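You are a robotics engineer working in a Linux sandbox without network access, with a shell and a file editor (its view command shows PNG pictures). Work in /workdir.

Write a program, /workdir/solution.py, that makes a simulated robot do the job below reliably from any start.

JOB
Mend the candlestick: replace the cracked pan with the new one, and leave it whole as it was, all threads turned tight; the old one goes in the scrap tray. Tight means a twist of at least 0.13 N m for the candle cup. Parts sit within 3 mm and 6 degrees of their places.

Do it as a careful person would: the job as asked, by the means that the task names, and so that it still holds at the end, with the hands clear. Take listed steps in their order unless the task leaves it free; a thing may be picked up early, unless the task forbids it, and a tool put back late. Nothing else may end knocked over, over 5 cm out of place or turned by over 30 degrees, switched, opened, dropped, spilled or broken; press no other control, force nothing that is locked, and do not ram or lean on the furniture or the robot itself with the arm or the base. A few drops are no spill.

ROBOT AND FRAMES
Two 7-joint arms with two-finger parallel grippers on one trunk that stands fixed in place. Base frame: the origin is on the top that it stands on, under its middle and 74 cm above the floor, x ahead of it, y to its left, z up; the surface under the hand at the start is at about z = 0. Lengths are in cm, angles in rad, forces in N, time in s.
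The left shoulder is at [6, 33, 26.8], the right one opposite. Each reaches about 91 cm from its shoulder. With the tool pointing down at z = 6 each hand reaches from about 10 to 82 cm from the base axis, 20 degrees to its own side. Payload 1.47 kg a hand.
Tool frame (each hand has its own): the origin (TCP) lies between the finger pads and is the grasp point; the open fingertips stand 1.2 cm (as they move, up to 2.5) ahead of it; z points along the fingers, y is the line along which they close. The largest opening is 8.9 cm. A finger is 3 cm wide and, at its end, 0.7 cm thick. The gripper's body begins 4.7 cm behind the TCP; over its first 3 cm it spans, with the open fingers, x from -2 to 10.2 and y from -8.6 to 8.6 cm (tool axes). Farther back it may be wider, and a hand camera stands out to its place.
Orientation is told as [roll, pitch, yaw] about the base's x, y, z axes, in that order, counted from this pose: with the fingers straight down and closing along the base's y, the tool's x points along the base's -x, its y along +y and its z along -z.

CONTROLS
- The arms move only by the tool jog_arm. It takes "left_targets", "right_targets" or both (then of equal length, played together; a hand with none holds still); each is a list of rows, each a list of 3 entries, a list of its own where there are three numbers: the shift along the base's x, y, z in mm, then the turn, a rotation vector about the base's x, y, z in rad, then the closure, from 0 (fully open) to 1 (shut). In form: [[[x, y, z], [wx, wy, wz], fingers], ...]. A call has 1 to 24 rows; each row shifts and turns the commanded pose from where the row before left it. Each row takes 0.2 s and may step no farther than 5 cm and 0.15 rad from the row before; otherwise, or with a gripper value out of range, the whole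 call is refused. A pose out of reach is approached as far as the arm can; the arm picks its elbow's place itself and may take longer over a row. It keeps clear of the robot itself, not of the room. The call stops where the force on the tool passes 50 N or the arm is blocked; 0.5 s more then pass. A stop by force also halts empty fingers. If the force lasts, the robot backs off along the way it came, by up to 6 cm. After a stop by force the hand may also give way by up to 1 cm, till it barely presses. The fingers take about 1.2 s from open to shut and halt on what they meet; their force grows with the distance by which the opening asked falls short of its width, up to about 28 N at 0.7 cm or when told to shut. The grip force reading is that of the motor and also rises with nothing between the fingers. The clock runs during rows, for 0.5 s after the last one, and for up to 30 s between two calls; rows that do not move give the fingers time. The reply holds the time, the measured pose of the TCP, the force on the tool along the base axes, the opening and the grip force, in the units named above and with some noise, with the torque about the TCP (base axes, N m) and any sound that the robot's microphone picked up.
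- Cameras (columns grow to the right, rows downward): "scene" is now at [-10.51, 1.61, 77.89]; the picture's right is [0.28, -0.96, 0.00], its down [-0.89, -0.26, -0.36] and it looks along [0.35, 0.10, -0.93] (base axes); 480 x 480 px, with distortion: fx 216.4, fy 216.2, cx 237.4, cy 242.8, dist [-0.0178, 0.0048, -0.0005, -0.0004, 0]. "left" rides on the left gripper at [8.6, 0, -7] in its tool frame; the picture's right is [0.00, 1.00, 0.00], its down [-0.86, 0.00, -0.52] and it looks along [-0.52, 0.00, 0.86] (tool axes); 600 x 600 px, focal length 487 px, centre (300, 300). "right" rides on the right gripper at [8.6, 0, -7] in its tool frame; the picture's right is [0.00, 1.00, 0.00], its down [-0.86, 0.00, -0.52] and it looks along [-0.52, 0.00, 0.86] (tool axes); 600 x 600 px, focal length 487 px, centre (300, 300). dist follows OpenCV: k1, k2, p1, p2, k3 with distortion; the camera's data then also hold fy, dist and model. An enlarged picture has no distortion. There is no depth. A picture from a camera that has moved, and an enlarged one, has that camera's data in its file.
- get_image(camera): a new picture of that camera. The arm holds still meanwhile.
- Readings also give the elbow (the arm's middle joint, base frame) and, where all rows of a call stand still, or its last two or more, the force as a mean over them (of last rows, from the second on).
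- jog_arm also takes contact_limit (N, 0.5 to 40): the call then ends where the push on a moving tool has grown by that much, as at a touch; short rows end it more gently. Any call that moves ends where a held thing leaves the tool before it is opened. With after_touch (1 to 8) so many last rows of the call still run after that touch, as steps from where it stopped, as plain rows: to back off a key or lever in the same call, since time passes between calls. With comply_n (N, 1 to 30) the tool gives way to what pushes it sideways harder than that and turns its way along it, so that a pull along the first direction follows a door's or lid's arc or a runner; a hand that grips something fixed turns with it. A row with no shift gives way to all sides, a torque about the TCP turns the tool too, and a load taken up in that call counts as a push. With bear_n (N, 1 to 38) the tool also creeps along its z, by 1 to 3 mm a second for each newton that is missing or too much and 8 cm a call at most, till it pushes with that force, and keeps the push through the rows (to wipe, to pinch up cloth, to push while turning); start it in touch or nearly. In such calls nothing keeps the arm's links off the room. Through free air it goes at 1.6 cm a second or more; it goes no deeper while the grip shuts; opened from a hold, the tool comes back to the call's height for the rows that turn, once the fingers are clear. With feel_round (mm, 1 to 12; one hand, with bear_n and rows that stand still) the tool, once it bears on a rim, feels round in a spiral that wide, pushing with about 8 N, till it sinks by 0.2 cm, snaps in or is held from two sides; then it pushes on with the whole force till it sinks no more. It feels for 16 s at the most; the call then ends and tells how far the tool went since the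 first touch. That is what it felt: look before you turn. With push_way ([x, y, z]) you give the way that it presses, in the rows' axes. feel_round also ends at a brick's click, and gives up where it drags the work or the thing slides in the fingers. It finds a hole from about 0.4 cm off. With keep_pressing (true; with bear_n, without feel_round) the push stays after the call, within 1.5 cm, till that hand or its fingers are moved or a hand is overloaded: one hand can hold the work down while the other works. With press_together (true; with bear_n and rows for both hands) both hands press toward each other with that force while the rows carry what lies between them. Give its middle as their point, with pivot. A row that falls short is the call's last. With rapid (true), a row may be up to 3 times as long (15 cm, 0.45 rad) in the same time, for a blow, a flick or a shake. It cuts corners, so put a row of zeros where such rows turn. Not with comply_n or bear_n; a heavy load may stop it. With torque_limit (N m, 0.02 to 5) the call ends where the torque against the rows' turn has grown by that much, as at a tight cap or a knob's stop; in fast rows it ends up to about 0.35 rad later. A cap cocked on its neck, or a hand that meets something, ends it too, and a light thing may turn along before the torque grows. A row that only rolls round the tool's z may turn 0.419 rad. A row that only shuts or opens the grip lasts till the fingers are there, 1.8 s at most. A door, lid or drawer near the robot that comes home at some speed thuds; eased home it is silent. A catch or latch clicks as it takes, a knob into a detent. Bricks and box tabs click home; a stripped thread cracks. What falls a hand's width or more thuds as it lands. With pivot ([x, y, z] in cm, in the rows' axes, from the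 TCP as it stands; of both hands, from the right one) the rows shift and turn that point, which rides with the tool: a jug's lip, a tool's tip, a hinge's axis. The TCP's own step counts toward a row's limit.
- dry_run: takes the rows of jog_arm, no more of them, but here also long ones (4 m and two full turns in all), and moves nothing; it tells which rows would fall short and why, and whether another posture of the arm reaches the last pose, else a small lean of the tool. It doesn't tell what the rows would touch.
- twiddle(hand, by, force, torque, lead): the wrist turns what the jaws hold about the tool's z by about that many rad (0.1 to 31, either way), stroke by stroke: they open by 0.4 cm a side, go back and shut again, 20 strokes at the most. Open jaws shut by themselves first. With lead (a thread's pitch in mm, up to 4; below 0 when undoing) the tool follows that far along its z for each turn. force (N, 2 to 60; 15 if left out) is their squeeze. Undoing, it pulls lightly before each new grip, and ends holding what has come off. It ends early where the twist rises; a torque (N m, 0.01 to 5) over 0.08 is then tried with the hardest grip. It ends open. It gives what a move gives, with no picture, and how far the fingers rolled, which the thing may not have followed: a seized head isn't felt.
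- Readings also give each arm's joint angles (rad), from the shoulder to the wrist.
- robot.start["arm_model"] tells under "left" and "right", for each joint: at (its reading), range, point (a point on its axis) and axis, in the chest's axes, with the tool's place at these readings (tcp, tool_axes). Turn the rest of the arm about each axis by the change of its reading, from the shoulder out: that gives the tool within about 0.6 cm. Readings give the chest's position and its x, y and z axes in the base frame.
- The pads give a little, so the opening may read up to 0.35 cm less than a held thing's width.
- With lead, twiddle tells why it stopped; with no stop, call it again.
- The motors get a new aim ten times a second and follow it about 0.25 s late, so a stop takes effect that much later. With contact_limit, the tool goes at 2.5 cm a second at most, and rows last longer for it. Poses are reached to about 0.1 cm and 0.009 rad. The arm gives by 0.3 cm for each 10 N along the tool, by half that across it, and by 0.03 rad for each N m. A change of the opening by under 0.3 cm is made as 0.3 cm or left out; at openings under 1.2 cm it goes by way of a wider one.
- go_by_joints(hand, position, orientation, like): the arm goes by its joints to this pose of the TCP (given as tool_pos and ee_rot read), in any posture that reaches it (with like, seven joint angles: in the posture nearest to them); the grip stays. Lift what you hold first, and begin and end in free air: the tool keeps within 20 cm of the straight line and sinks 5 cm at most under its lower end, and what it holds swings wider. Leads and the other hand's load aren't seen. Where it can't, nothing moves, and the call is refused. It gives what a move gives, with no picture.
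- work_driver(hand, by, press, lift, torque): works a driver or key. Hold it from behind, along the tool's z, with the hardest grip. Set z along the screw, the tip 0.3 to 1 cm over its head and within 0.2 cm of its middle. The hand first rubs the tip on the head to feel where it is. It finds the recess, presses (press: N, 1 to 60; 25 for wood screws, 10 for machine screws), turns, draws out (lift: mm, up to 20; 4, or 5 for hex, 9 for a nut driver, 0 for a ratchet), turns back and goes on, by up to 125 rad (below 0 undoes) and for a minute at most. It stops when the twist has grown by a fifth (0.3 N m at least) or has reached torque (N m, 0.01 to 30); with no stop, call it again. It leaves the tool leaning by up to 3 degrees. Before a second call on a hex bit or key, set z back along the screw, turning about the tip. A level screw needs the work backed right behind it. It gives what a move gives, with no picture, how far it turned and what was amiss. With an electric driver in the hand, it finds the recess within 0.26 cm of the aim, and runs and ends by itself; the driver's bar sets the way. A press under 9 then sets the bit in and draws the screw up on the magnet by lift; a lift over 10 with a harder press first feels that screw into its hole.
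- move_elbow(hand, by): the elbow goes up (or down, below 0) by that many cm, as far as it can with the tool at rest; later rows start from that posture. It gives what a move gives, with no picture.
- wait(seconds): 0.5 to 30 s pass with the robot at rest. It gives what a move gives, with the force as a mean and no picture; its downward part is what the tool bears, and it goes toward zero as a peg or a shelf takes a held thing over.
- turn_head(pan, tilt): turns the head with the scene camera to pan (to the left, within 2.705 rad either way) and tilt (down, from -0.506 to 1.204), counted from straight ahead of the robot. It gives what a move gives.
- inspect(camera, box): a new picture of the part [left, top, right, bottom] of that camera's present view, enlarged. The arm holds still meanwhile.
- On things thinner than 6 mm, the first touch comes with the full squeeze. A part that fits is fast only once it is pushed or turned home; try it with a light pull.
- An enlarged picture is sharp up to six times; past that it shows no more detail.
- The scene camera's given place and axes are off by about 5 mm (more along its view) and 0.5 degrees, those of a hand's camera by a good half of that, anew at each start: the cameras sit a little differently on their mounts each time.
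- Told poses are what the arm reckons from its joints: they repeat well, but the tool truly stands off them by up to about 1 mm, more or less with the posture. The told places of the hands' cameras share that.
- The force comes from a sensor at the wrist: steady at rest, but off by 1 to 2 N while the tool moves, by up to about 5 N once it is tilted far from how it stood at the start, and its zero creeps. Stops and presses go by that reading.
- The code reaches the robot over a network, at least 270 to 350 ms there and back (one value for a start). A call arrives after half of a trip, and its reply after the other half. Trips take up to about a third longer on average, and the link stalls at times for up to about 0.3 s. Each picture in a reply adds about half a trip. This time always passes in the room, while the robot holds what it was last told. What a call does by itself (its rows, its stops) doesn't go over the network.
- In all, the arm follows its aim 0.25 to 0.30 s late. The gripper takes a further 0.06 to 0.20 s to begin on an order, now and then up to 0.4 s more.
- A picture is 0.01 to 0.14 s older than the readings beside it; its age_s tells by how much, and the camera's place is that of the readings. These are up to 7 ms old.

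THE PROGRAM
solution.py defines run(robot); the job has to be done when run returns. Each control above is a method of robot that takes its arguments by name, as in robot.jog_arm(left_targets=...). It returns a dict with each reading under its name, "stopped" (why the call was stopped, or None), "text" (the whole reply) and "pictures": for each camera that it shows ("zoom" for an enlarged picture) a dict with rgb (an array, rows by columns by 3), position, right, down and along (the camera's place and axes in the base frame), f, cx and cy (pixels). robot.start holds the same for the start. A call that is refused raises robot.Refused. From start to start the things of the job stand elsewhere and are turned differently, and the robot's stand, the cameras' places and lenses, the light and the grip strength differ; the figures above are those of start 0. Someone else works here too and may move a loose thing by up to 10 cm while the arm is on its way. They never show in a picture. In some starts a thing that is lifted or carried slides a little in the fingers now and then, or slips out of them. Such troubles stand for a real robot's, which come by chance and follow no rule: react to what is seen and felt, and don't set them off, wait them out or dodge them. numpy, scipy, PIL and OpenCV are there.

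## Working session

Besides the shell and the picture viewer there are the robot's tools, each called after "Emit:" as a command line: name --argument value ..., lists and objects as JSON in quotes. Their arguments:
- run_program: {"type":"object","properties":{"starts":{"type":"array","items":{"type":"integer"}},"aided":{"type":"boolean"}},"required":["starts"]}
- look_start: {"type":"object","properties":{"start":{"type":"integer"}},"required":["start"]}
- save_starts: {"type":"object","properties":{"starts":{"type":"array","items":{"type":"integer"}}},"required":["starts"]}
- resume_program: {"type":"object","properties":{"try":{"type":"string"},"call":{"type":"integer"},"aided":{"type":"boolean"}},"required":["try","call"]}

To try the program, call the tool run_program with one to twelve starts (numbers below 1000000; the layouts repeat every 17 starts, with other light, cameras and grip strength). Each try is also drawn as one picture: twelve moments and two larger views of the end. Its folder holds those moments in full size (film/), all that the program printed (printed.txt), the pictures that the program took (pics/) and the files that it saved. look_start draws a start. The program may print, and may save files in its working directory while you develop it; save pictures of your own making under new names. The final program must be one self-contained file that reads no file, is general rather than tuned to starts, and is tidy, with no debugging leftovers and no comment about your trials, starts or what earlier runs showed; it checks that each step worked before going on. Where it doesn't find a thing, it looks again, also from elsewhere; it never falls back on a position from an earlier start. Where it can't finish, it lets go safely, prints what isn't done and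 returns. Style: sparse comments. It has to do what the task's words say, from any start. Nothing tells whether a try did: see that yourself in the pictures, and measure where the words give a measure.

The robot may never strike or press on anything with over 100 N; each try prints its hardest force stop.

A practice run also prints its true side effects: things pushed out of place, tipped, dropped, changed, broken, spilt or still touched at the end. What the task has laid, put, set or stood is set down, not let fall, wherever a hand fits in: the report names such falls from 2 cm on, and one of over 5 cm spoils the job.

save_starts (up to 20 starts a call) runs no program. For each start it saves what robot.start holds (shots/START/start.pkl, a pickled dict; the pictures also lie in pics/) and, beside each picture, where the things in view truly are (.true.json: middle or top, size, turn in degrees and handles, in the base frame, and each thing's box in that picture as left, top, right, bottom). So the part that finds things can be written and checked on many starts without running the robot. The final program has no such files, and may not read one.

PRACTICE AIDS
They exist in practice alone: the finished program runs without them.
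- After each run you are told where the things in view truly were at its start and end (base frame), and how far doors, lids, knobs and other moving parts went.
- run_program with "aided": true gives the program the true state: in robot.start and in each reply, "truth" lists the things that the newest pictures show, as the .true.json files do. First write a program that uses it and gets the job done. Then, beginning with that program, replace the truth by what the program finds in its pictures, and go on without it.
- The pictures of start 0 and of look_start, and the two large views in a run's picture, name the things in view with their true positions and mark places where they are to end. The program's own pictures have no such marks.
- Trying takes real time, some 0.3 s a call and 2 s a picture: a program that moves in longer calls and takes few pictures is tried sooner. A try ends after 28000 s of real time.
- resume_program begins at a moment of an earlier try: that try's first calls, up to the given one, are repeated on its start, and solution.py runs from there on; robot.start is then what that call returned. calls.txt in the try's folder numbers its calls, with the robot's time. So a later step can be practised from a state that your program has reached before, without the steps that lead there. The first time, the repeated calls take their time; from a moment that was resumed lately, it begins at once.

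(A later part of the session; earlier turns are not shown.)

Emit:
run_program --starts '[104,107,110,111,106,112]'

```text
start 104: the program ran to its end; ended at 657 s after 335 calls; force stops 0; side effects: none; picture: runs/021_start104/film.png
truly, at the start (base frame, cm): candlestick stem middle [23.9, -2.6, 7.6], turned -127.0 degrees; new pan middle [29.7, 16.8, 1.6], turned -167.0 degrees; red candle middle [23.9, -2.6, 21.0], turned -127.0 degrees; candle cup middle [23.9, -2.6, 15.3], turned -127.0 degrees; cracked pan middle [23.9, -2.6, 13.4], turned -127.0 degrees; scrap tray top [25.3, -23.5, 1.3], turned -92.0 degrees; scrap tray middle [25.3, -23.5, 2.2], turned -92.0 degrees; candlestick project board middle [29.8, -5.6, 1.5], turned -92.0 degrees; candlestick leaflet middle [59.0, 0.8, 13.3], turned -86.0 degrees
truly, at the end (base frame, cm): candlestick stem middle [23.9, -2.6, 7.6], turned -127.0 degrees; new pan middle [29.8, -4.1, 2.2], turned 100.0 degrees; red candle middle [36.2, 14.2, 6.8], turned -114.0 degrees; candle cup middle [38.6, -10.9, 3.1], turned 110.0 degrees; cracked pan middle [25.0, -23.4, 2.0], turned -96.0 degrees; scrap tray top [25.3, -23.5, 1.3], turned -92.0 degrees
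373 The new pan slipped out of the fingers.
507 The hand met something on its way.
536 The hand met something on its way.
566 The hand met something on its way.
595 The hand met something on its way.
624 The hand met something on its way.
624 Not done: fit new pan, screw cup on, put candle in

start 107: the program ran to its end; ended at 714 s after 411 calls; force stops 0; side effects: none; picture: runs/021_start107/film.png
truly, at the start (base frame, cm): candlestick stem middle [35.2, 8.9, 7.6], turned -104.0 degrees; new pan middle [23.3, 9.2, 1.6], turned 153.0 degrees; red candle middle [35.2, 8.9, 21.0], turned -104.0 degrees; candle cup middle [35.2, 8.9, 15.3], turned -104.0 degrees; cracked pan middle [35.2, 8.9, 13.4], turned -104.0 degrees; scrap tray top [27.8, -11.3, 1.3], turned -91.0 degrees; scrap tray middle [27.8, -11.3, 2.2], turned -91.0 degrees; candlestick leaflet middle [58.4, 0.5, 13.3], turned -89.0 degrees; candlestick project board middle [32.2, 6.6, 1.5], turned -91.0 degrees
truly, at the end (base frame, cm): candlestick stem middle [35.2, 8.8, 7.6], turned -104.0 degrees; new pan middle [35.2, 8.9, 13.4], turned -103.0 degrees; red candle middle [35.2, 8.9, 21.0], turned -132.0 degrees; candle cup middle [35.2, 8.8, 15.3], turned 177.0 degrees; cracked pan middle [27.7, -11.2, 2.0], turned -99.0 degrees; scrap tray top [27.8, -11.3, 1.3], turned -91.0 degrees
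708 The candlestick is mended.

start 110: the program ran to its end; ended at 1245 s after 849 calls; force stops 0; side effects: none; picture: runs/021_start110/film.png
truly, at the start (base frame, cm): candlestick stem middle [25.1, -8.6, 7.6], turned -94.0 degrees; new pan middle [25.9, 18.8, 1.6], turned -17.0 degrees; red candle middle [25.1, -8.6, 21.0], turned -94.0 degrees; candle cup middle [25.1, -8.6, 15.3], turned -94.0 degrees; cracked pan middle [25.1, -8.6, 13.4], turned -94.0 degrees; scrap tray top [21.7, -22.0, 1.3], turned -93.0 degrees; candlestick leaflet middle [56.7, -1.8, 13.3], turned -89.0 degrees; candlestick project board middle [26.7, -4.2, 1.5], turned -93.0 degrees; scrap tray middle [21.7, -22.0, 2.2], turned -93.0 degrees
truly, at the end (base frame, cm): candlestick stem middle [25.1, -8.6, 7.6], turned -94.0 degrees; new pan middle [25.9, 18.9, 1.6], turned -17.0 degrees; red candle middle [33.9, 15.4, 6.8], turned -64.0 degrees; candle cup middle [36.1, 2.5, 3.1], turned -162.0 degrees; cracked pan middle [34.7, -17.5, 1.6], turned 177.0 degrees; scrap tray top [21.7, -22.0, 1.3], turned -93.0 degrees
414 The left hand fell short of its aim.
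610 The left hand fell short of its aim.
666 The cracked pan slipped out of the fingers.
860 The scrap tray is not to be seen.
1000 The left hand fell short of its aim.
1213 The scrap tray is not to be seen.
1213 Not done: scrap old pan, fit new pan, screw cup on, put candle in

start 111: the program ran to its end; ended at 759 s after 447 calls; force stops 0; side effects: none; picture: runs/021_start111/film.png
truly, at the start (base frame, cm): candlestick stem middle [24.3, 2.3, 7.6], turned -81.0 degrees; new pan middle [20.3, 19.0, 1.6], turned 36.0 degrees; red candle middle [24.3, 2.3, 21.0], turned -81.0 degrees; candle cup middle [24.3, 2.3, 15.3], turned -81.0 degrees; cracked pan middle [24.3, 2.3, 13.4], turned -81.0 degrees; scrap tray top [21.3, -20.1, 1.3], turned -92.0 degrees; candlestick leaflet middle [52.2, -2.8, 13.3], turned -91.0 degrees; scrap tray middle [21.3, -20.1, 2.2], turned -92.0 degrees; candlestick project board middle [26.0, -2.3, 1.5], turned -92.0 degrees
truly, at the end (base frame, cm): candlestick stem middle [24.3, 2.3, 7.6], turned -83.0 degrees; new pan middle [24.3, 2.3, 13.4], turned 133.0 degrees; red candle middle [24.3, 2.3, 21.0], turned -86.0 degrees; candle cup middle [24.3, 2.3, 15.3], turned 22.0 degrees; cracked pan middle [21.3, -20.0, 2.0], turned -27.0 degrees; scrap tray top [21.4, -20.1, 1.3], turned -92.0 degrees
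753 The candlestick is mended.

start 106: the program ran to its end; ended at 586 s after 364 calls; force stops 0; side effects: none; picture: runs/021_start106/film.png
truly, at the start (base frame, cm): candlestick stem middle [37.6, 1.2, 7.6], turned -128.0 degrees; new pan middle [21.3, 11.2, 1.6], turned 78.0 degrees; red candle middle [37.6, 1.2, 21.0], turned -128.0 degrees; candle cup middle [37.6, 1.2, 15.3], turned -128.0 degrees; cracked pan middle [37.6, 1.2, 13.4], turned -128.0 degrees; scrap tray top [27.9, -16.1, 1.3], turned -89.0 degrees; scrap tray middle [27.9, -16.1, 2.2], turned -89.0 degrees; candlestick leaflet middle [57.9, -2.3, 13.3], turned -90.0 degrees; candlestick project board middle [31.7, 2.0, 1.5], turned -89.0 degrees; mirror leaflet middle [62.9, 3.0, 81.3], turned -90.0 degrees
truly, at the end (base frame, cm): candlestick stem middle [37.6, 1.2, 7.6], turned -128.0 degrees; new pan middle [37.6, 1.3, 13.4], turned 172.0 degrees; red candle middle [37.4, 22.1, 6.8], turned -126.0 degrees; candle cup middle [31.2, 0.9, 3.1], turned -71.0 degrees; cracked pan middle [27.9, -15.9, 2.0], turned -113.0 degrees; scrap tray top [28.0, -16.1, 1.3], turned -89.0 degrees
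432 The candle cup slipped out of the fingers.
486 The hand met something on its way.
510 The hand met something on its way.
533 The hand met something on its way.
556 The hand met something on its way.
580 The hand met something on its way.
580 Not done: screw cup on, put candle in

start 112: the program ran to its end; ended at 704 s after 421 calls; force stops 0; side effects: none; picture: runs/021_start112/film.png
truly, at the start (base frame, cm): candlestick stem middle [33.8, 6.1, 7.6], turned -47.0 degrees; new pan middle [18.7, 1.6, 1.5], turned -37.0 degrees; red candle middle [33.8, 6.1, 21.0], turned -47.0 degrees; candle cup middle [33.8, 6.1, 15.3], turned -47.0 degrees; cracked pan middle [33.8, 6.1, 13.4], turned -47.0 degrees; scrap tray top [27.1, -15.5, 1.3], turned -93.0 degrees; candlestick leaflet middle [58.7, 13.2, 13.3], turned -87.0 degrees; scrap tray middle [27.1, -15.5, 2.2], turned -93.0 degrees; candlestick project board middle [32.0, 2.3, 1.5], turned -93.0 degrees
truly, at the end (base frame, cm): candlestick stem middle [33.8, 6.1, 7.6], turned -48.0 degrees; new pan middle [33.8, 6.0, 13.4], turned 106.0 degrees; red candle middle [33.8, 6.1, 21.0], turned -47.0 degrees; candle cup middle [33.8, 6.1, 15.3], turned -65.0 degrees; cracked pan middle [27.0, -15.2, 2.0], turned -35.0 degrees; scrap tray top [27.1, -15.5, 1.3], turned -93.0 degrees
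699 The candlestick is mended.
```

```bash
cd /workdir && ls runs | tail -20 && cat dev/src/c_arm.py
```

```text
017_start102
017_start103
017_start104
017_start105
017_start106
017_start107
017_start108
017_start109
017_start110
017_start111
017_start112
018_start110
019_start111
020_start106
021_start104
021_start106
021_start107
021_start110
021_start111
021_start112


DOWN = np.diag([-1.0, 1, -1])
NONE = np.zeros(3)
FULL_OPENING, WRIST_LENGTH = 8.88, 24.7
NEAREST, FARTHEST = 24, 69


class Mishap(Exception):
    pass


class OutOfReach(Mishap):
    pass


def kept_from(point, centre, least, most=np.inf):
    way = at_height(point - centre, 0)
    return point + unit(way) * (np.clip(np.linalg.norm(way), least, most) - np.linalg.norm(way))


class Arm:
    """One arm. Its twist is the hand's turn from where the camera points away from the shoulder."""

    def __init__(self, robot, side):
        self.robot, self.side, self.sign = robot, side, 1 if side == 'left' else -1
        self.shoulder = np.array([6, 33 * self.sign, 26.8])
        self.mount, self.bias = np.zeros(6), np.zeros(3)
        self.closure, self.load, self.caution = 0.0, None, {}
        self.read(robot.start)

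    def read(self, reply):
        place, angles, moment, self.width, joints, self.elbow = (reply[f'{self.side}_{key}'] for key in (
            'tool_pos', 'ee_rot', 'moment', 'gripper_width', 'joint angles', 'elbow'))
        self.tool = Pose(self.bias + place, Rotation.from_euler('xyz', angles).as_matrix() @ DOWN)
        self.torque, self.wrist = moment[2], self.sign * joints[6]

    def look(self):
        """A picture; the tool's pose is kept in step with the camera's."""
        view = View(self.robot.get_image(camera=self.side)['pictures'][self.side], self.mount)
        self.bias = np.clip(self.bias + view.tool.p - self.tool.p, -0.3, 0.3)
        self.tool = view.tool
        return view

    def reaches(self, point):
        return NEAREST <= apart(point, self.shoulder) <= FARTHEST

    def vantage(self, point):
        """The nearest place where the hand can turn freely."""
        point = kept_from(kept_from(point, NONE, 18), self.shoulder * [1, -1, 1], 28)
        return kept_from(point, self.shoulder, NEAREST + 1, FARTHEST)

    def pose(self, place, twist, pitch=0.0):
        """A tool pose; a positive pitch raises the camera's side."""
        return Pose(place, turn((twist + bearing(place - self.shoulder) + np.pi) * Z) @ turn(pitch * Y) @ DOWN)

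    def attitude(self, pose, near=0):
        """The lean (a rotation vector) and the twist of a tool pose."""
        lean = swing(-Z, pose.axis)
        twist = bearing(turn(-lean) @ pose.R[:, 0]) - bearing(pose.p - self.shoulder)
        return lean, near + wrap(twist - near)

    @property
    def twist(self):
        return self.attitude(self.tool, self.wrist)[1]

    def steps(self, start, target, coarse=False):
        """Steps of (shift, turn) between two tool poses, turning the way that the wrist has room for."""
        ends = []
        for pose in start, target:
            lean, twist = self.attitude(pose, self.wrist if pose is self.tool else 0)
            ends.append([*lean, twist + bearing(pose.p - self.shoulder)])
        way, change = target.p - start.p, np.subtract(*ends)
        n = int(max(np.linalg.norm(way) / 4, (np.linalg.norm(change[:3]) + abs(change[3])) / 0.14)) + 1
        n = min(n, 8) if coarse else n
        turns = [turn(row[:3]) @ turn(row[3] * Z) for row in np.linspace(*ends, n + 1)]
        return [(way / n, turn_vector(b @ a.T)) for a, b in zip(turns, turns[1:])]

    def rows(self, steps):
        return {f'{self.side}_targets': [[(10 * way).tolist(), vector.tolist(), self.closure] for way, vector in steps]}

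    def can_pass(self, *poses):
        steps = [step for a, b in zip((self.tool, *poses), poses) for step in self.steps(a, b, coarse=True)]
        return 'fall short' not in self.robot.dry_run(**self.rows(steps))['text']

    def jog(self, steps, **limits):
        """Play the steps; tells whether they were stopped. After an unforeseen stop the arm goes on gently."""
        for i in range(0, len(steps), 24):
            reply = self.robot.jog_arm(**self.rows(steps[i:i + 24]), **(limits or self.caution))
            self.read(reply)
            if self.load and self.width < 0.8:
                part, self.load = self.load, None
                part.hold, part.lost = None, True
                raise Mishap(f'the {part.name} slipped out of the fingers')
            if reply['stopped']:
                self.caution = self.caution if limits else {'contact_limit': 10}
                return True
        return False

    def shift(self, way, step=4.0, **limits):
        n = int(np.linalg.norm(way) / step) + 1
        return self.jog([(way / n, NONE)] * n, **limits)

    def roll(self, angle, rise=0.0, step=0.4, **limits):
        n = int(abs(angle) / step) + 1
        return self.jog([(rise / n * Z, angle / n * Z)] * n, **limits)

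    def go(self, target, **limits):
        if apart(target.p, self.tool.p) > 5:
            self.raise_elbow()
        for _ in range(3):
            if self.jog(self.steps(self.tool, target), **limits):
                raise Mishap('the hand met something on its way')
            if np.linalg.norm(target.p - self.tool.p) < 0.3 and np.linalg.norm(target.R - self.tool.R) < 0.04:
                return
        raise OutOfReach(f'the {self.side} hand fell short of its aim')

    def raise_elbow(self):
        """An elbow that has strayed sideways would swing wide on a long move."""
        across = unit(np.cross(Z, self.tool.p - WRIST_LENGTH * self.tool.axis - self.shoulder))
        if abs(across @ (self.elbow - self.shoulder)) > 4:
            note('elbow', across @ (self.elbow - self.shoulder))
            self.read(self.robot.move_elbow(hand=self.side, by=20))
            note('elbow now', across @ (self.elbow - self.shoulder))

    def open(self, width):
        if self.load:
            self.load.pose, self.load.hold, self.load = self.tool @ self.load.hold, None, None
        self.closure = 1 - width / FULL_OPENING
        self.jog([(NONE, NONE)])

    def grip(self, part):
        self.closure = 1.0
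        self.jog([(NONE, NONE)])
        if abs(self.width - part.width) > 0.45:
            self.open(part.opening)
            raise Mishap(f'the fingers missed the {part.name}')

    def carry(self, part):
        """The pads have centred the gripped part between them."""
        hold = self.tool.inverse() @ part.pose
        self.load, part.hold = part, Pose(hold.p * [1, 0, 1], turn(swing(hold.axis, hold.axis * [1, 0, 1])) @ hold.R)

    def check_load(self):
        """Look how the carried part sits in the fingers now; gives the picture."""
        view, part = self.look(), self.load
        if abs(part.pitch) < LYING:
            pose, quality = part.measure_held(view, self.tool @ part.hold)
            if quality > part.enough:
                part.hold = self.tool.inverse() @ pose
            note('held', part.name, part.hold.p, np.degrees(part.pitch), quality, self.width)
        return view

    def load_met(self, height):
        """The load's end has touched at this height, so there it lies on the camera's line of sight."""
        part, eye = self.load, (self.tool @ CAMERA_ON_TOOL).p
        pose = self.tool @ part.hold
        end = eye + (pose.p - eye) * (height - eye[2]) / (pose.p[2] - eye[2])
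        axis = at_height(part.middle(pose) - end, part.height / 2)
        part.hold = self.tool.inverse() @ Pose(end, turn(swing(pose.axis, axis)) @ pose.R)
```

```bash
cd /workdir && cat dev/src/d_job.py
```

```text
MIDDLE = np.array([29.0, 0, 0])
TWISTS = np.linspace(-2.3, 2.3, 47)
STROKE, THREAD_LEAD = 3.2, 0.125
TIGHT = 0.22
NUDGES = [NONE, NONE, NONE, *0.12 * circle(4), *0.22 * circle(6)]
# The mast, and each arm's pedestal and shoulder: (x, y, top, radius).
ROBOT = [[0, 0, 80, 6], [6, 33, 2, 8], [6, -33, 2, 8], [6, 33, 45, 13], [6, -33, 45, 13]]


def hand_points(opening):
    """Points on the hand and wrist in the tool's frame."""
    fingers = [(x, side * (opening / 2 + out), z) for x in (-1.5, 0, 1.5) for side in (-1, 1)
               for out, z in ((0, 2.2), (0.7, 2.2), (1.5, 0), (2.5, -2.5), (4.2, -4.7))]
    camera = [(x, y, z) for x in (-2, 2, 5, 8, 10.3) for y in (-2.2, 0, 2.2) for z in (-5, -8)]
    wrist = [5.5 * o - z * Z for o in circle(8) for z in (10, 15, 20, 25, 30)]
    return np.array(fingers + camera + wrist, float)


class Job:
    def __init__(self, robot):
        self.robot, self.arms = robot, [Arm(robot, 'left'), Arm(robot, 'right')]
        self.arm, self.board = self.arms[0], None
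        self.parts = [Pan('cracked pan'), Pan('new pan'), Cup('candle cup'), Candle('candle')]
        self.old_pan, self.new_pan, self.cup, self.candle = self.parts
        self.stem, self.block, self.tray = Stem(self.parts), Block(), Tray()

    # Moving about

    def stack(self):
        return [self.stem] + [part for part in self.parts if part.mounted]

    def obstacles(self, *but):
        rows = ROBOT + [[*self.board(np.add(PEG_ON_BOARD, 1.3 * Z)), 0.5]]
        for thing in self.stem, self.block, self.tray, *self.parts:
            if thing not in but and thing is not self.arm.load:
                rows += thing.obstacles()
        return np.array(rows)

    def clearance(self, points, obstacles):
        """The least room between the points and the obstacles, or the leaflet behind the board."""
        room = np.maximum(apart(points[:, None], obstacles[:, :3]) - obstacles[:, 3], points[:, 2:] - obstacles[:, 2])
        _, depth, height = self.board.inverse()(points).T
        return min(room.min(), np.maximum(15.5 + 0.2 * height - depth, height - 27).min())

    def roomiest(self, poses, opening, *but):
        """Of these tool poses, one in reach with room for the hand and little twist."""
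        points, obstacles = hand_points(opening), self.obstacles(*but)

        def merit(pose):
            return min(self.clearance(pose(points), obstacles), 3) - 0.2 * abs(self.arm.attitude(pose)[1])
        tried = []
        for pose in sorted(poses, key=merit, reverse=True):
            if all(np.linalg.norm(pose.R - other.R) > 0.4 for other in tried) and merit(pose) > -2.5:
                note('room', merit(pose), self.arm.attitude(pose)[1])
                if self.arm.can_pass(self.over(pose), pose):
                    return pose
                tried.append(pose)
        raise OutOfReach(f'the {self.arm.side} hand has no way there')

    def cruise_height(self):
        if self.candle.mounted or self.candle.lost or not self.candle.pose:
            top = CANDLE_SEAT + self.candle.height + 0.7
        else:
            top = THREAD_START + self.cup.height if self.cup.mounted or self.cup.lost else STUD_TOP
        hang = np.linalg.norm(self.arm.load.hold.p) if self.arm.load else 0
        return BOARD_TOP + top + 3 + max(hang, 2.5)

    def over(self, pose):
        return Pose(at_height(pose.p, self.cruise_height()), pose.R)

    def rise(self):
        if self.arm.tool.p[2] < self.cruise_height() - 0.5:
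            self.arm.shift((self.cruise_height() - self.arm.tool.p[2]) * Z)

    def travel(self, pose):
        self.rise()
        self.arm.go(self.over(pose))

    def park(self, arm):
        rest = arm.pose(np.array([28, 54 * arm.sign, 38.0]), -0.8 * arm.sign)
        if apart(arm.tool.p, rest.p) > 1:
            if arm is self.arm:
                self.rise()
            arm.go(rest)

    def use(self, arm):
        if arm is not self.arm and not self.arm.load:
            self.park(self.arm)
            self.arm = arm

    # Finding things

    def scene_view(self):
        for arm in self.arms:
            self.park(arm)
        u, v = View(self.robot.start['pictures']['scene'], np.zeros(6)).project(MIDDLE).astype(int).tolist()
        reply = self.robot.inspect(camera='scene', box=[u - 105, v - 105, u + 105, v + 105])
        return View(reply['pictures']['zoom'], np.zeros(6))

    def look_round(self, point):
        """Three views from over a point, each from another side."""
        arm = self.arm
        first = np.copysign(STROKE / 2, arm.twist)
        self.travel(arm.pose(arm.vantage(point), first))
        views = [arm.look()]
        for _ in range(2):
            arm.roll(-first)
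            views.append(arm.look())
        return views

    def overviews(self):
        yield self.scene_view()
        for y in 0, 18, -18:
            yield from self.look_round(MIDDLE + y * Y)

    def on_board(self, places, margin):
        x, y, _ = np.moveaxis(self.board.inverse()(places), -1, 0)
        return (abs(x) < 27 + margin) & (y > -13 - margin) & (y < 13 + min(margin, 4))

    def search(self, thing, view, *patch):
        """Guesses from one view, leaving out what is known to be something else."""
        def allowed(places):
            free = self.on_board(places, 14)
            if thing is self.cup:
                free &= ~self.stem.covers(places, view.camera.p) & (apart(places, self.block.pose.p) > 3)
            for pan in self.old_pan, self.new_pan:
                if isinstance(thing, Pan) and pan is not thing:
                    free &= apart(places, view.seen_at(pan.pose.p + Z, BOARD_TOP + 1.2)) > 4
            return free
        return thing.guesses(view, *patch, allowed)

    def guesses(self, thing):
        """Where a thing may be: where it was, where it belongs, close by, then anywhere on the table."""
        last = thing.pose
        yield last
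        if thing in self.parts and (thing.mounted or thing.lost):
            self.locate(self.stem)
            yield self.stem.pose.raised(thing.seat)
        for view in self.look_round(last.p):
            yield from self.search(thing, view, last.p, 14, 14)
        for view in self.overviews():
            yield from self.search(thing, view, MIDDLE, 22, 44)

    def examine(self, thing, guess, measure):
        """Measure a thing from over the guess; tells whether it is there."""
        for _ in range(3):
            pose, quality = measure(self.look_round(thing.middle(guess)), guess)
            note('examine', thing.name, pose.p, np.degrees(pose.lean), quality, pose.p - guess.p)
            if quality < thing.enough:
                return False
            if apart(thing.middle(pose), thing.middle(guess)) < 2:
                thing.pose, thing.lost = pose, False
                return True
            guess = pose
        return False

    def locate(self, thing, *bound_for):
        """Find a thing with an arm that reaches it and, if it can, where it is bound for."""
        for guess in self.guesses(thing):
            points = (thing.middle(guess), *bound_for)
            self.use(max(self.arms, key=lambda arm: [arm.reaches(point) for point in points]))
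            if self.examine(thing, guess, thing.measure):
                return
        raise Mishap(f'the {thing.name} is not to be seen')

    def survey(self):
        for view in self.overviews():
            self.board, score = find_board(view, MIDDLE, 14, 18)
            if score > 0.5:
                break
        else:
            raise Mishap('the board is not to be seen')
        self.block.pose = Pose(self.board(BLOCK_ON_BOARD), self.board.R)
        self.stem.pose = find_foot(view, MIDDLE, 22, 40, lambda p: self.on_board(p, 4))[0]
        self.tray.pose = find_tray(view, MIDDLE, 22, 40, lambda p: self.on_board(p, 8))[0]
        self.new_pan.pose = find_pan(view, MIDDLE, 22, 40,
                                     lambda p: self.on_board(p, 8) & (apart(p, self.stem.pose.p) > 6))[0]
        for arm in reversed(self.arms):
            self.use(arm)
            if not any(self.examine(self.stem, guess, self.stem.calibrate) for guess in self.guesses(self.stem)):
                raise Mishap('the candlestick is not to be seen')
        for part in self.old_pan, self.cup, self.candle:
            part.pose = self.stem.pose.raised(part.seat)

    # Taking and placing

    def free_spot(self):
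        obstacles = self.obstacles()
        places = self.board(lattice(X, 22, Y, 8, 1).reshape(-1, 3))
        room = (apart(places[:, None], obstacles[:, :3]) - obstacles[:, 3] - 0.3 * obstacles[:, 2].clip(0, 15)).min(1)
        handy = 15 - abs(apart(places, self.arm.shoulder) - 45)
        return Aside(Spot(places[np.argmax(room + handy.clip(None, 0))]), 0)

    def grasp(self, part, twist, pitch=0.0):
        """The tool pose that takes a part, with the fingertips clear of what it rests on."""
        point = part.pose((0, 0, part.grip_height))
        pose = self.arm.pose(point, twist, pitch)
        place = point - 1.2 * pose.axis
        if part.pose.lean > 0.15:
            floor = max(BOARD_TOP if self.on_board(point, 3) else 0, part.pose.p[2] - part.radius)
            place[2] = max(place[2], floor + 0.15 + part.tips * np.cos(pitch) + 1.5 * abs(np.sin(pitch)))
        return Pose(place, pose.R)

    def grasps(self, part):
        """A leaning part is taken across its lean; a lying one slantwise from its top, to be stood up."""
        if part.pose.lean < 0.15:
            return [[self.grasp(part, twist) for twist in TWISTS]]
        ahead = bearing(part.pose.axis) - bearing(part.pose((0, 0, part.grip_height)) - self.arm.shoulder)
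        ways = [(wrap(ahead), -0.6), (wrap(ahead), -0.3)] if part.pose.lean > LYING else [(wrap(ahead), 0)]
        return [[self.grasp(part, *way)] for way in ways + [(wrap(ahead + np.pi), 0)] if abs(way[0]) < 2.6]

    def reach_for(self, part, grasp):
        """Bring the open fingers round a part, making sure that it is still there."""
        arm = self.arm
        self.rise()
        arm.open(part.opening)
        self.travel(grasp)
        above = grasp + max(3, (part.height - part.grip_height) * part.pose.axis[2] + 2.5) * Z
        for pose in (above, grasp) if above.p[2] < arm.tool.p[2] - 2 else (grasp,):
            arm.go(pose, contact_limit=5)
            seen, quality = part.refine([arm.look()], part.pose)
            note('reach', part.name, seen.p - part.pose.p, quality, arm.tool.p - pose.p)
            if quality < 0.2 or apart(part.middle(seen), part.middle(part.pose)) > 0.6:
                raise Mishap(f'the {part.name} has moved')
        arm.go(grasp)

    def lift(self, part):
        """Draw a gripped part up gently; tells whether it came free."""
        arm, start = self.arm, self.arm.tool.p[2]
        arm.carry(part)
        for _ in range(2):
            if not arm.shift((start + 1 - arm.tool.p[2]) * Z, 0.1, contact_limit=4):
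                arm.shift(2 * Z, 0.5)
                self.rise()
                arm.check_load()
                return True
        arm.shift((start - arm.tool.p[2]) * Z, 0.1, contact_limit=3)
        arm.open(part.release)
        return False

    def pick_up(self, part):
        choices = self.grasps(part)
        for poses in choices:
            try:
                grasp = self.roomiest(poses, part.opening, *(self.stack() if part.mounted else [part]))
                break
            except OutOfReach:
                if poses is choices[-1]:
                    raise
        self.reach_for(part, grasp)
        self.arm.grip(part)
        if not self.lift(part):
            raise Mishap(f'the {part.name} does not come free')

    def set_down(self, seat, lay=False):
        """Lower the load onto a seat by feel, upright or lying, and let go once it rests there."""
        arm, part, thing = self.arm, self.arm.load, seat.thing
        if not isinstance(thing, Spot):
            self.locate(thing)
        arm.check_load()

        def underside(tool):
            pose = tool @ part.hold
            return part.middle(pose) - part.radius * Z if lay else pose.p

        def tool_at(twist, height=0.0):
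            pose = arm.pose(seat.place, twist, part.pitch - lay * np.copysign(np.pi / 2, part.pitch))
            return pose + (seat.place + height * Z - underside(pose))

        twists = TWISTS[abs(TWISTS) > 1.3] if lay else TWISTS
        poses = [tool_at(twist) for twist in twists]
        twist = twists[poses.index(self.roomiest(poses, part.release, *self.stack() if thing in self.stack() else []))]
        self.travel(tool_at(twist))
        for nudge in NUDGES if seat.rim else NUDGES[:2]:
            arm.go(tool_at(twist, seat.rim + 2.5), contact_limit=5)
            view = arm.check_load()
            if abs(part.pitch) < LYING:
                pose, quality = thing.refine([view], thing.pose)
                note('aim', thing.name, pose.p - thing.pose.p, quality)
                if quality < 0.2 or apart(pose.p, thing.pose.p) > 0.6:
                    raise Mishap(f'the {thing.name} has moved')
                thing.pose = Pose(at_height(pose.p, thing.pose.p[2]), thing.pose.R)
            for _ in range(2):
                arm.go(tool_at(twist, seat.rim + 0.5) + nudge, contact_limit=5)
                arm.look()
            touched = arm.shift(-(seat.rim + 2.5) * Z, 0.2, contact_limit=3)
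            short = underside(arm.tool)[2] - seat.place[2]
            note('lowered', part.name, touched, short, underside(arm.tool) - seat.place)
            if touched and short < max(0.3, 0.35 * seat.rim) and (short > -0.3 or thing is not self.tray):
                arm.open(part.release)
                arm.shift(2 * Z, 0.5)
                self.rise()
                return
            if touched and seat.rim:
                arm.load_met(seat.place[2] + seat.rim)
            arm.shift((seat.rim + 1.5 - min(short, seat.rim)) * Z)
        raise Mishap(f'the {part.name} does not go into its place')

    def put_down(self):
        """Leave the load on a free spot as it was found."""
        if self.arm.load:
            self.set_down(self.free_spot(), lay=abs(self.arm.load.pitch) > LYING)

    def bring(self, part, seat):
        """Carry a part to a seat, until it is seen to rest there."""
        for _ in range(6):
            if not self.arm.load:
                self.locate(part, seat.place)
                note('holds', part.name, part.pose.p - seat.place, np.degrees(part.pose.lean))
                if seat.holds(part):
                    return
                self.pick_up(part)
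            if part.pitch < -LYING:
                self.put_down()
            elif part.pitch > LYING and part is not self.candle:
                self.set_down(self.free_spot())
            else:
                self.set_down(seat)
        raise Mishap(f'the {part.name} does not stay in its place')

    # The thread

    def grip_cup(self, twist):
        """With the open fingers round the cup: swing the wrist, centre on the cup from both sides and grip it.

        Gives the wrist's torque reading with empty fingers."""
        arm, cup = self.arm, self.cup
        views = [arm.look()]
        arm.roll(twist - arm.twist)
        pose, quality = cup.refine(views + [arm.look()], cup.pose)
        note('cup', pose.p - self.stem.pose.p, np.degrees(pose.lean), quality, arm.torque)
        if quality < cup.enough or apart(pose.p, cup.pose.p) > 0.6:
            raise Mishap('the candle cup has moved')
        cup.pose = pose
        arm.go(self.grasp(cup, twist))
        idle = arm.torque
        arm.grip(cup)
        return idle

    def unscrew_cup(self):
        arm, cup = self.arm, self.cup
        self.reach_for(cup, self.grasp(cup, STROKE / 2))
        for stroke in range(16):
            self.grip_cup(-STROKE / 2)
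            stopped = arm.roll(STROKE, THREAD_LEAD * STROKE / (2 * np.pi))
            if stopped or (cup.pose.p[2] < BOARD_TOP + THREAD_START - 0.04 and stroke < 9):
                arm.open(cup.release)
            elif self.lift(cup):
                return
        raise Mishap('the candle cup does not come off its thread')

    def tighten(self, idle):
        """Turn the gripped cup on in small steps, pressing the foot down; gives the twist that it took."""
        arm, most, firm = self.arm, 0, 0
        arm.shift(-0.25 * Z)
        for _ in range(22):
            arm.jog([(NONE, -0.045 * Z)] + [(NONE, NONE)] * 3)
            note('tighten', arm.torque - idle, arm.width)
            most = max(most, arm.torque - idle)
            firm += arm.torque - idle > 0.12
            if most > TIGHT or firm > 9:
                break
        arm.shift(0.25 * Z)
        return most

    def screw_cup_down(self):
        arm, cup, idle = self.arm, self.cup, []
        self.reach_for(cup, self.grasp(cup, -STROKE / 2))
        for _ in range(20):
            idle.append(self.grip_cup(STROKE / 2))
            stopped = arm.roll(-STROKE, -THREAD_LEAD * STROKE / (2 * np.pi), 0.14, torque_limit=0.08)
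            down = cup.pose.p[2] < BOARD_TOP + CUP_SEAT + 0.25
            twist = self.tighten(np.median(idle)) if stopped and down else 0
            arm.open(cup.release)
            if twist > 0.17:
                return
        raise Mishap('the candle cup does not come tight')

    # The steps

    def take_candle_out(self):
        self.bring(self.candle, Aside(self.block, 0, BLOCK_TOP))

    def take_cup_off(self):
        if not self.arm.load:
            self.locate(self.cup)
            if not self.cup.mounted:
                return
            self.unscrew_cup()
        self.bring(self.cup, self.free_spot())

    def scrap_old_pan(self):
        self.bring(self.old_pan, Seat(self.tray, TRAY_FLOOR, slack=2.5))

    def fit_new_pan(self):
        self.bring(self.new_pan, Seat(self.stem, PAN_SEAT, STUD_TOP - PAN_SEAT))

    def screw_cup_on(self):
        self.bring(self.cup, Seat(self.stem, THREAD_START, STUD_TOP - THREAD_START))
        self.screw_cup_down()

    def put_candle_in(self):
        depth = CANDLE_SEAT - CUP_SEAT
        self.bring(self.candle, Seat(self.cup, depth, self.cup.height - depth))

    def persist(self, step):
        for attempt in range(6):
            try:
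                if attempt and isinstance(last, OutOfReach):
                    self.put_down()
                    self.arms.reverse()
                return step()
            except Mishap as mishap:
                print(f'{mishap}'.capitalize() + '.')
                last = mishap
        raise last

    def mend(self):
        steps = [self.survey, self.take_candle_out, self.take_cup_off, self.scrap_old_pan,
                 self.fit_new_pan, self.screw_cup_on, self.put_candle_in]
        try:
            while steps:
                note('STEP', steps[0].__name__)
                self.persist(steps[0])
                steps.pop(0)
            print('The candlestick is mended.')
        except (Mishap, self.robot.Refused):
            print('Not done:', ', '.join(step.__name__.replace('_', ' ') for step in steps))
        for action in self.put_down, lambda: self.park(self.arm):
            try:
                action()
            except (Mishap, self.robot.Refused) as mishap:
                print(f'While clearing away: {mishap}.')


def run(robot):
    Job(robot).mend()
```

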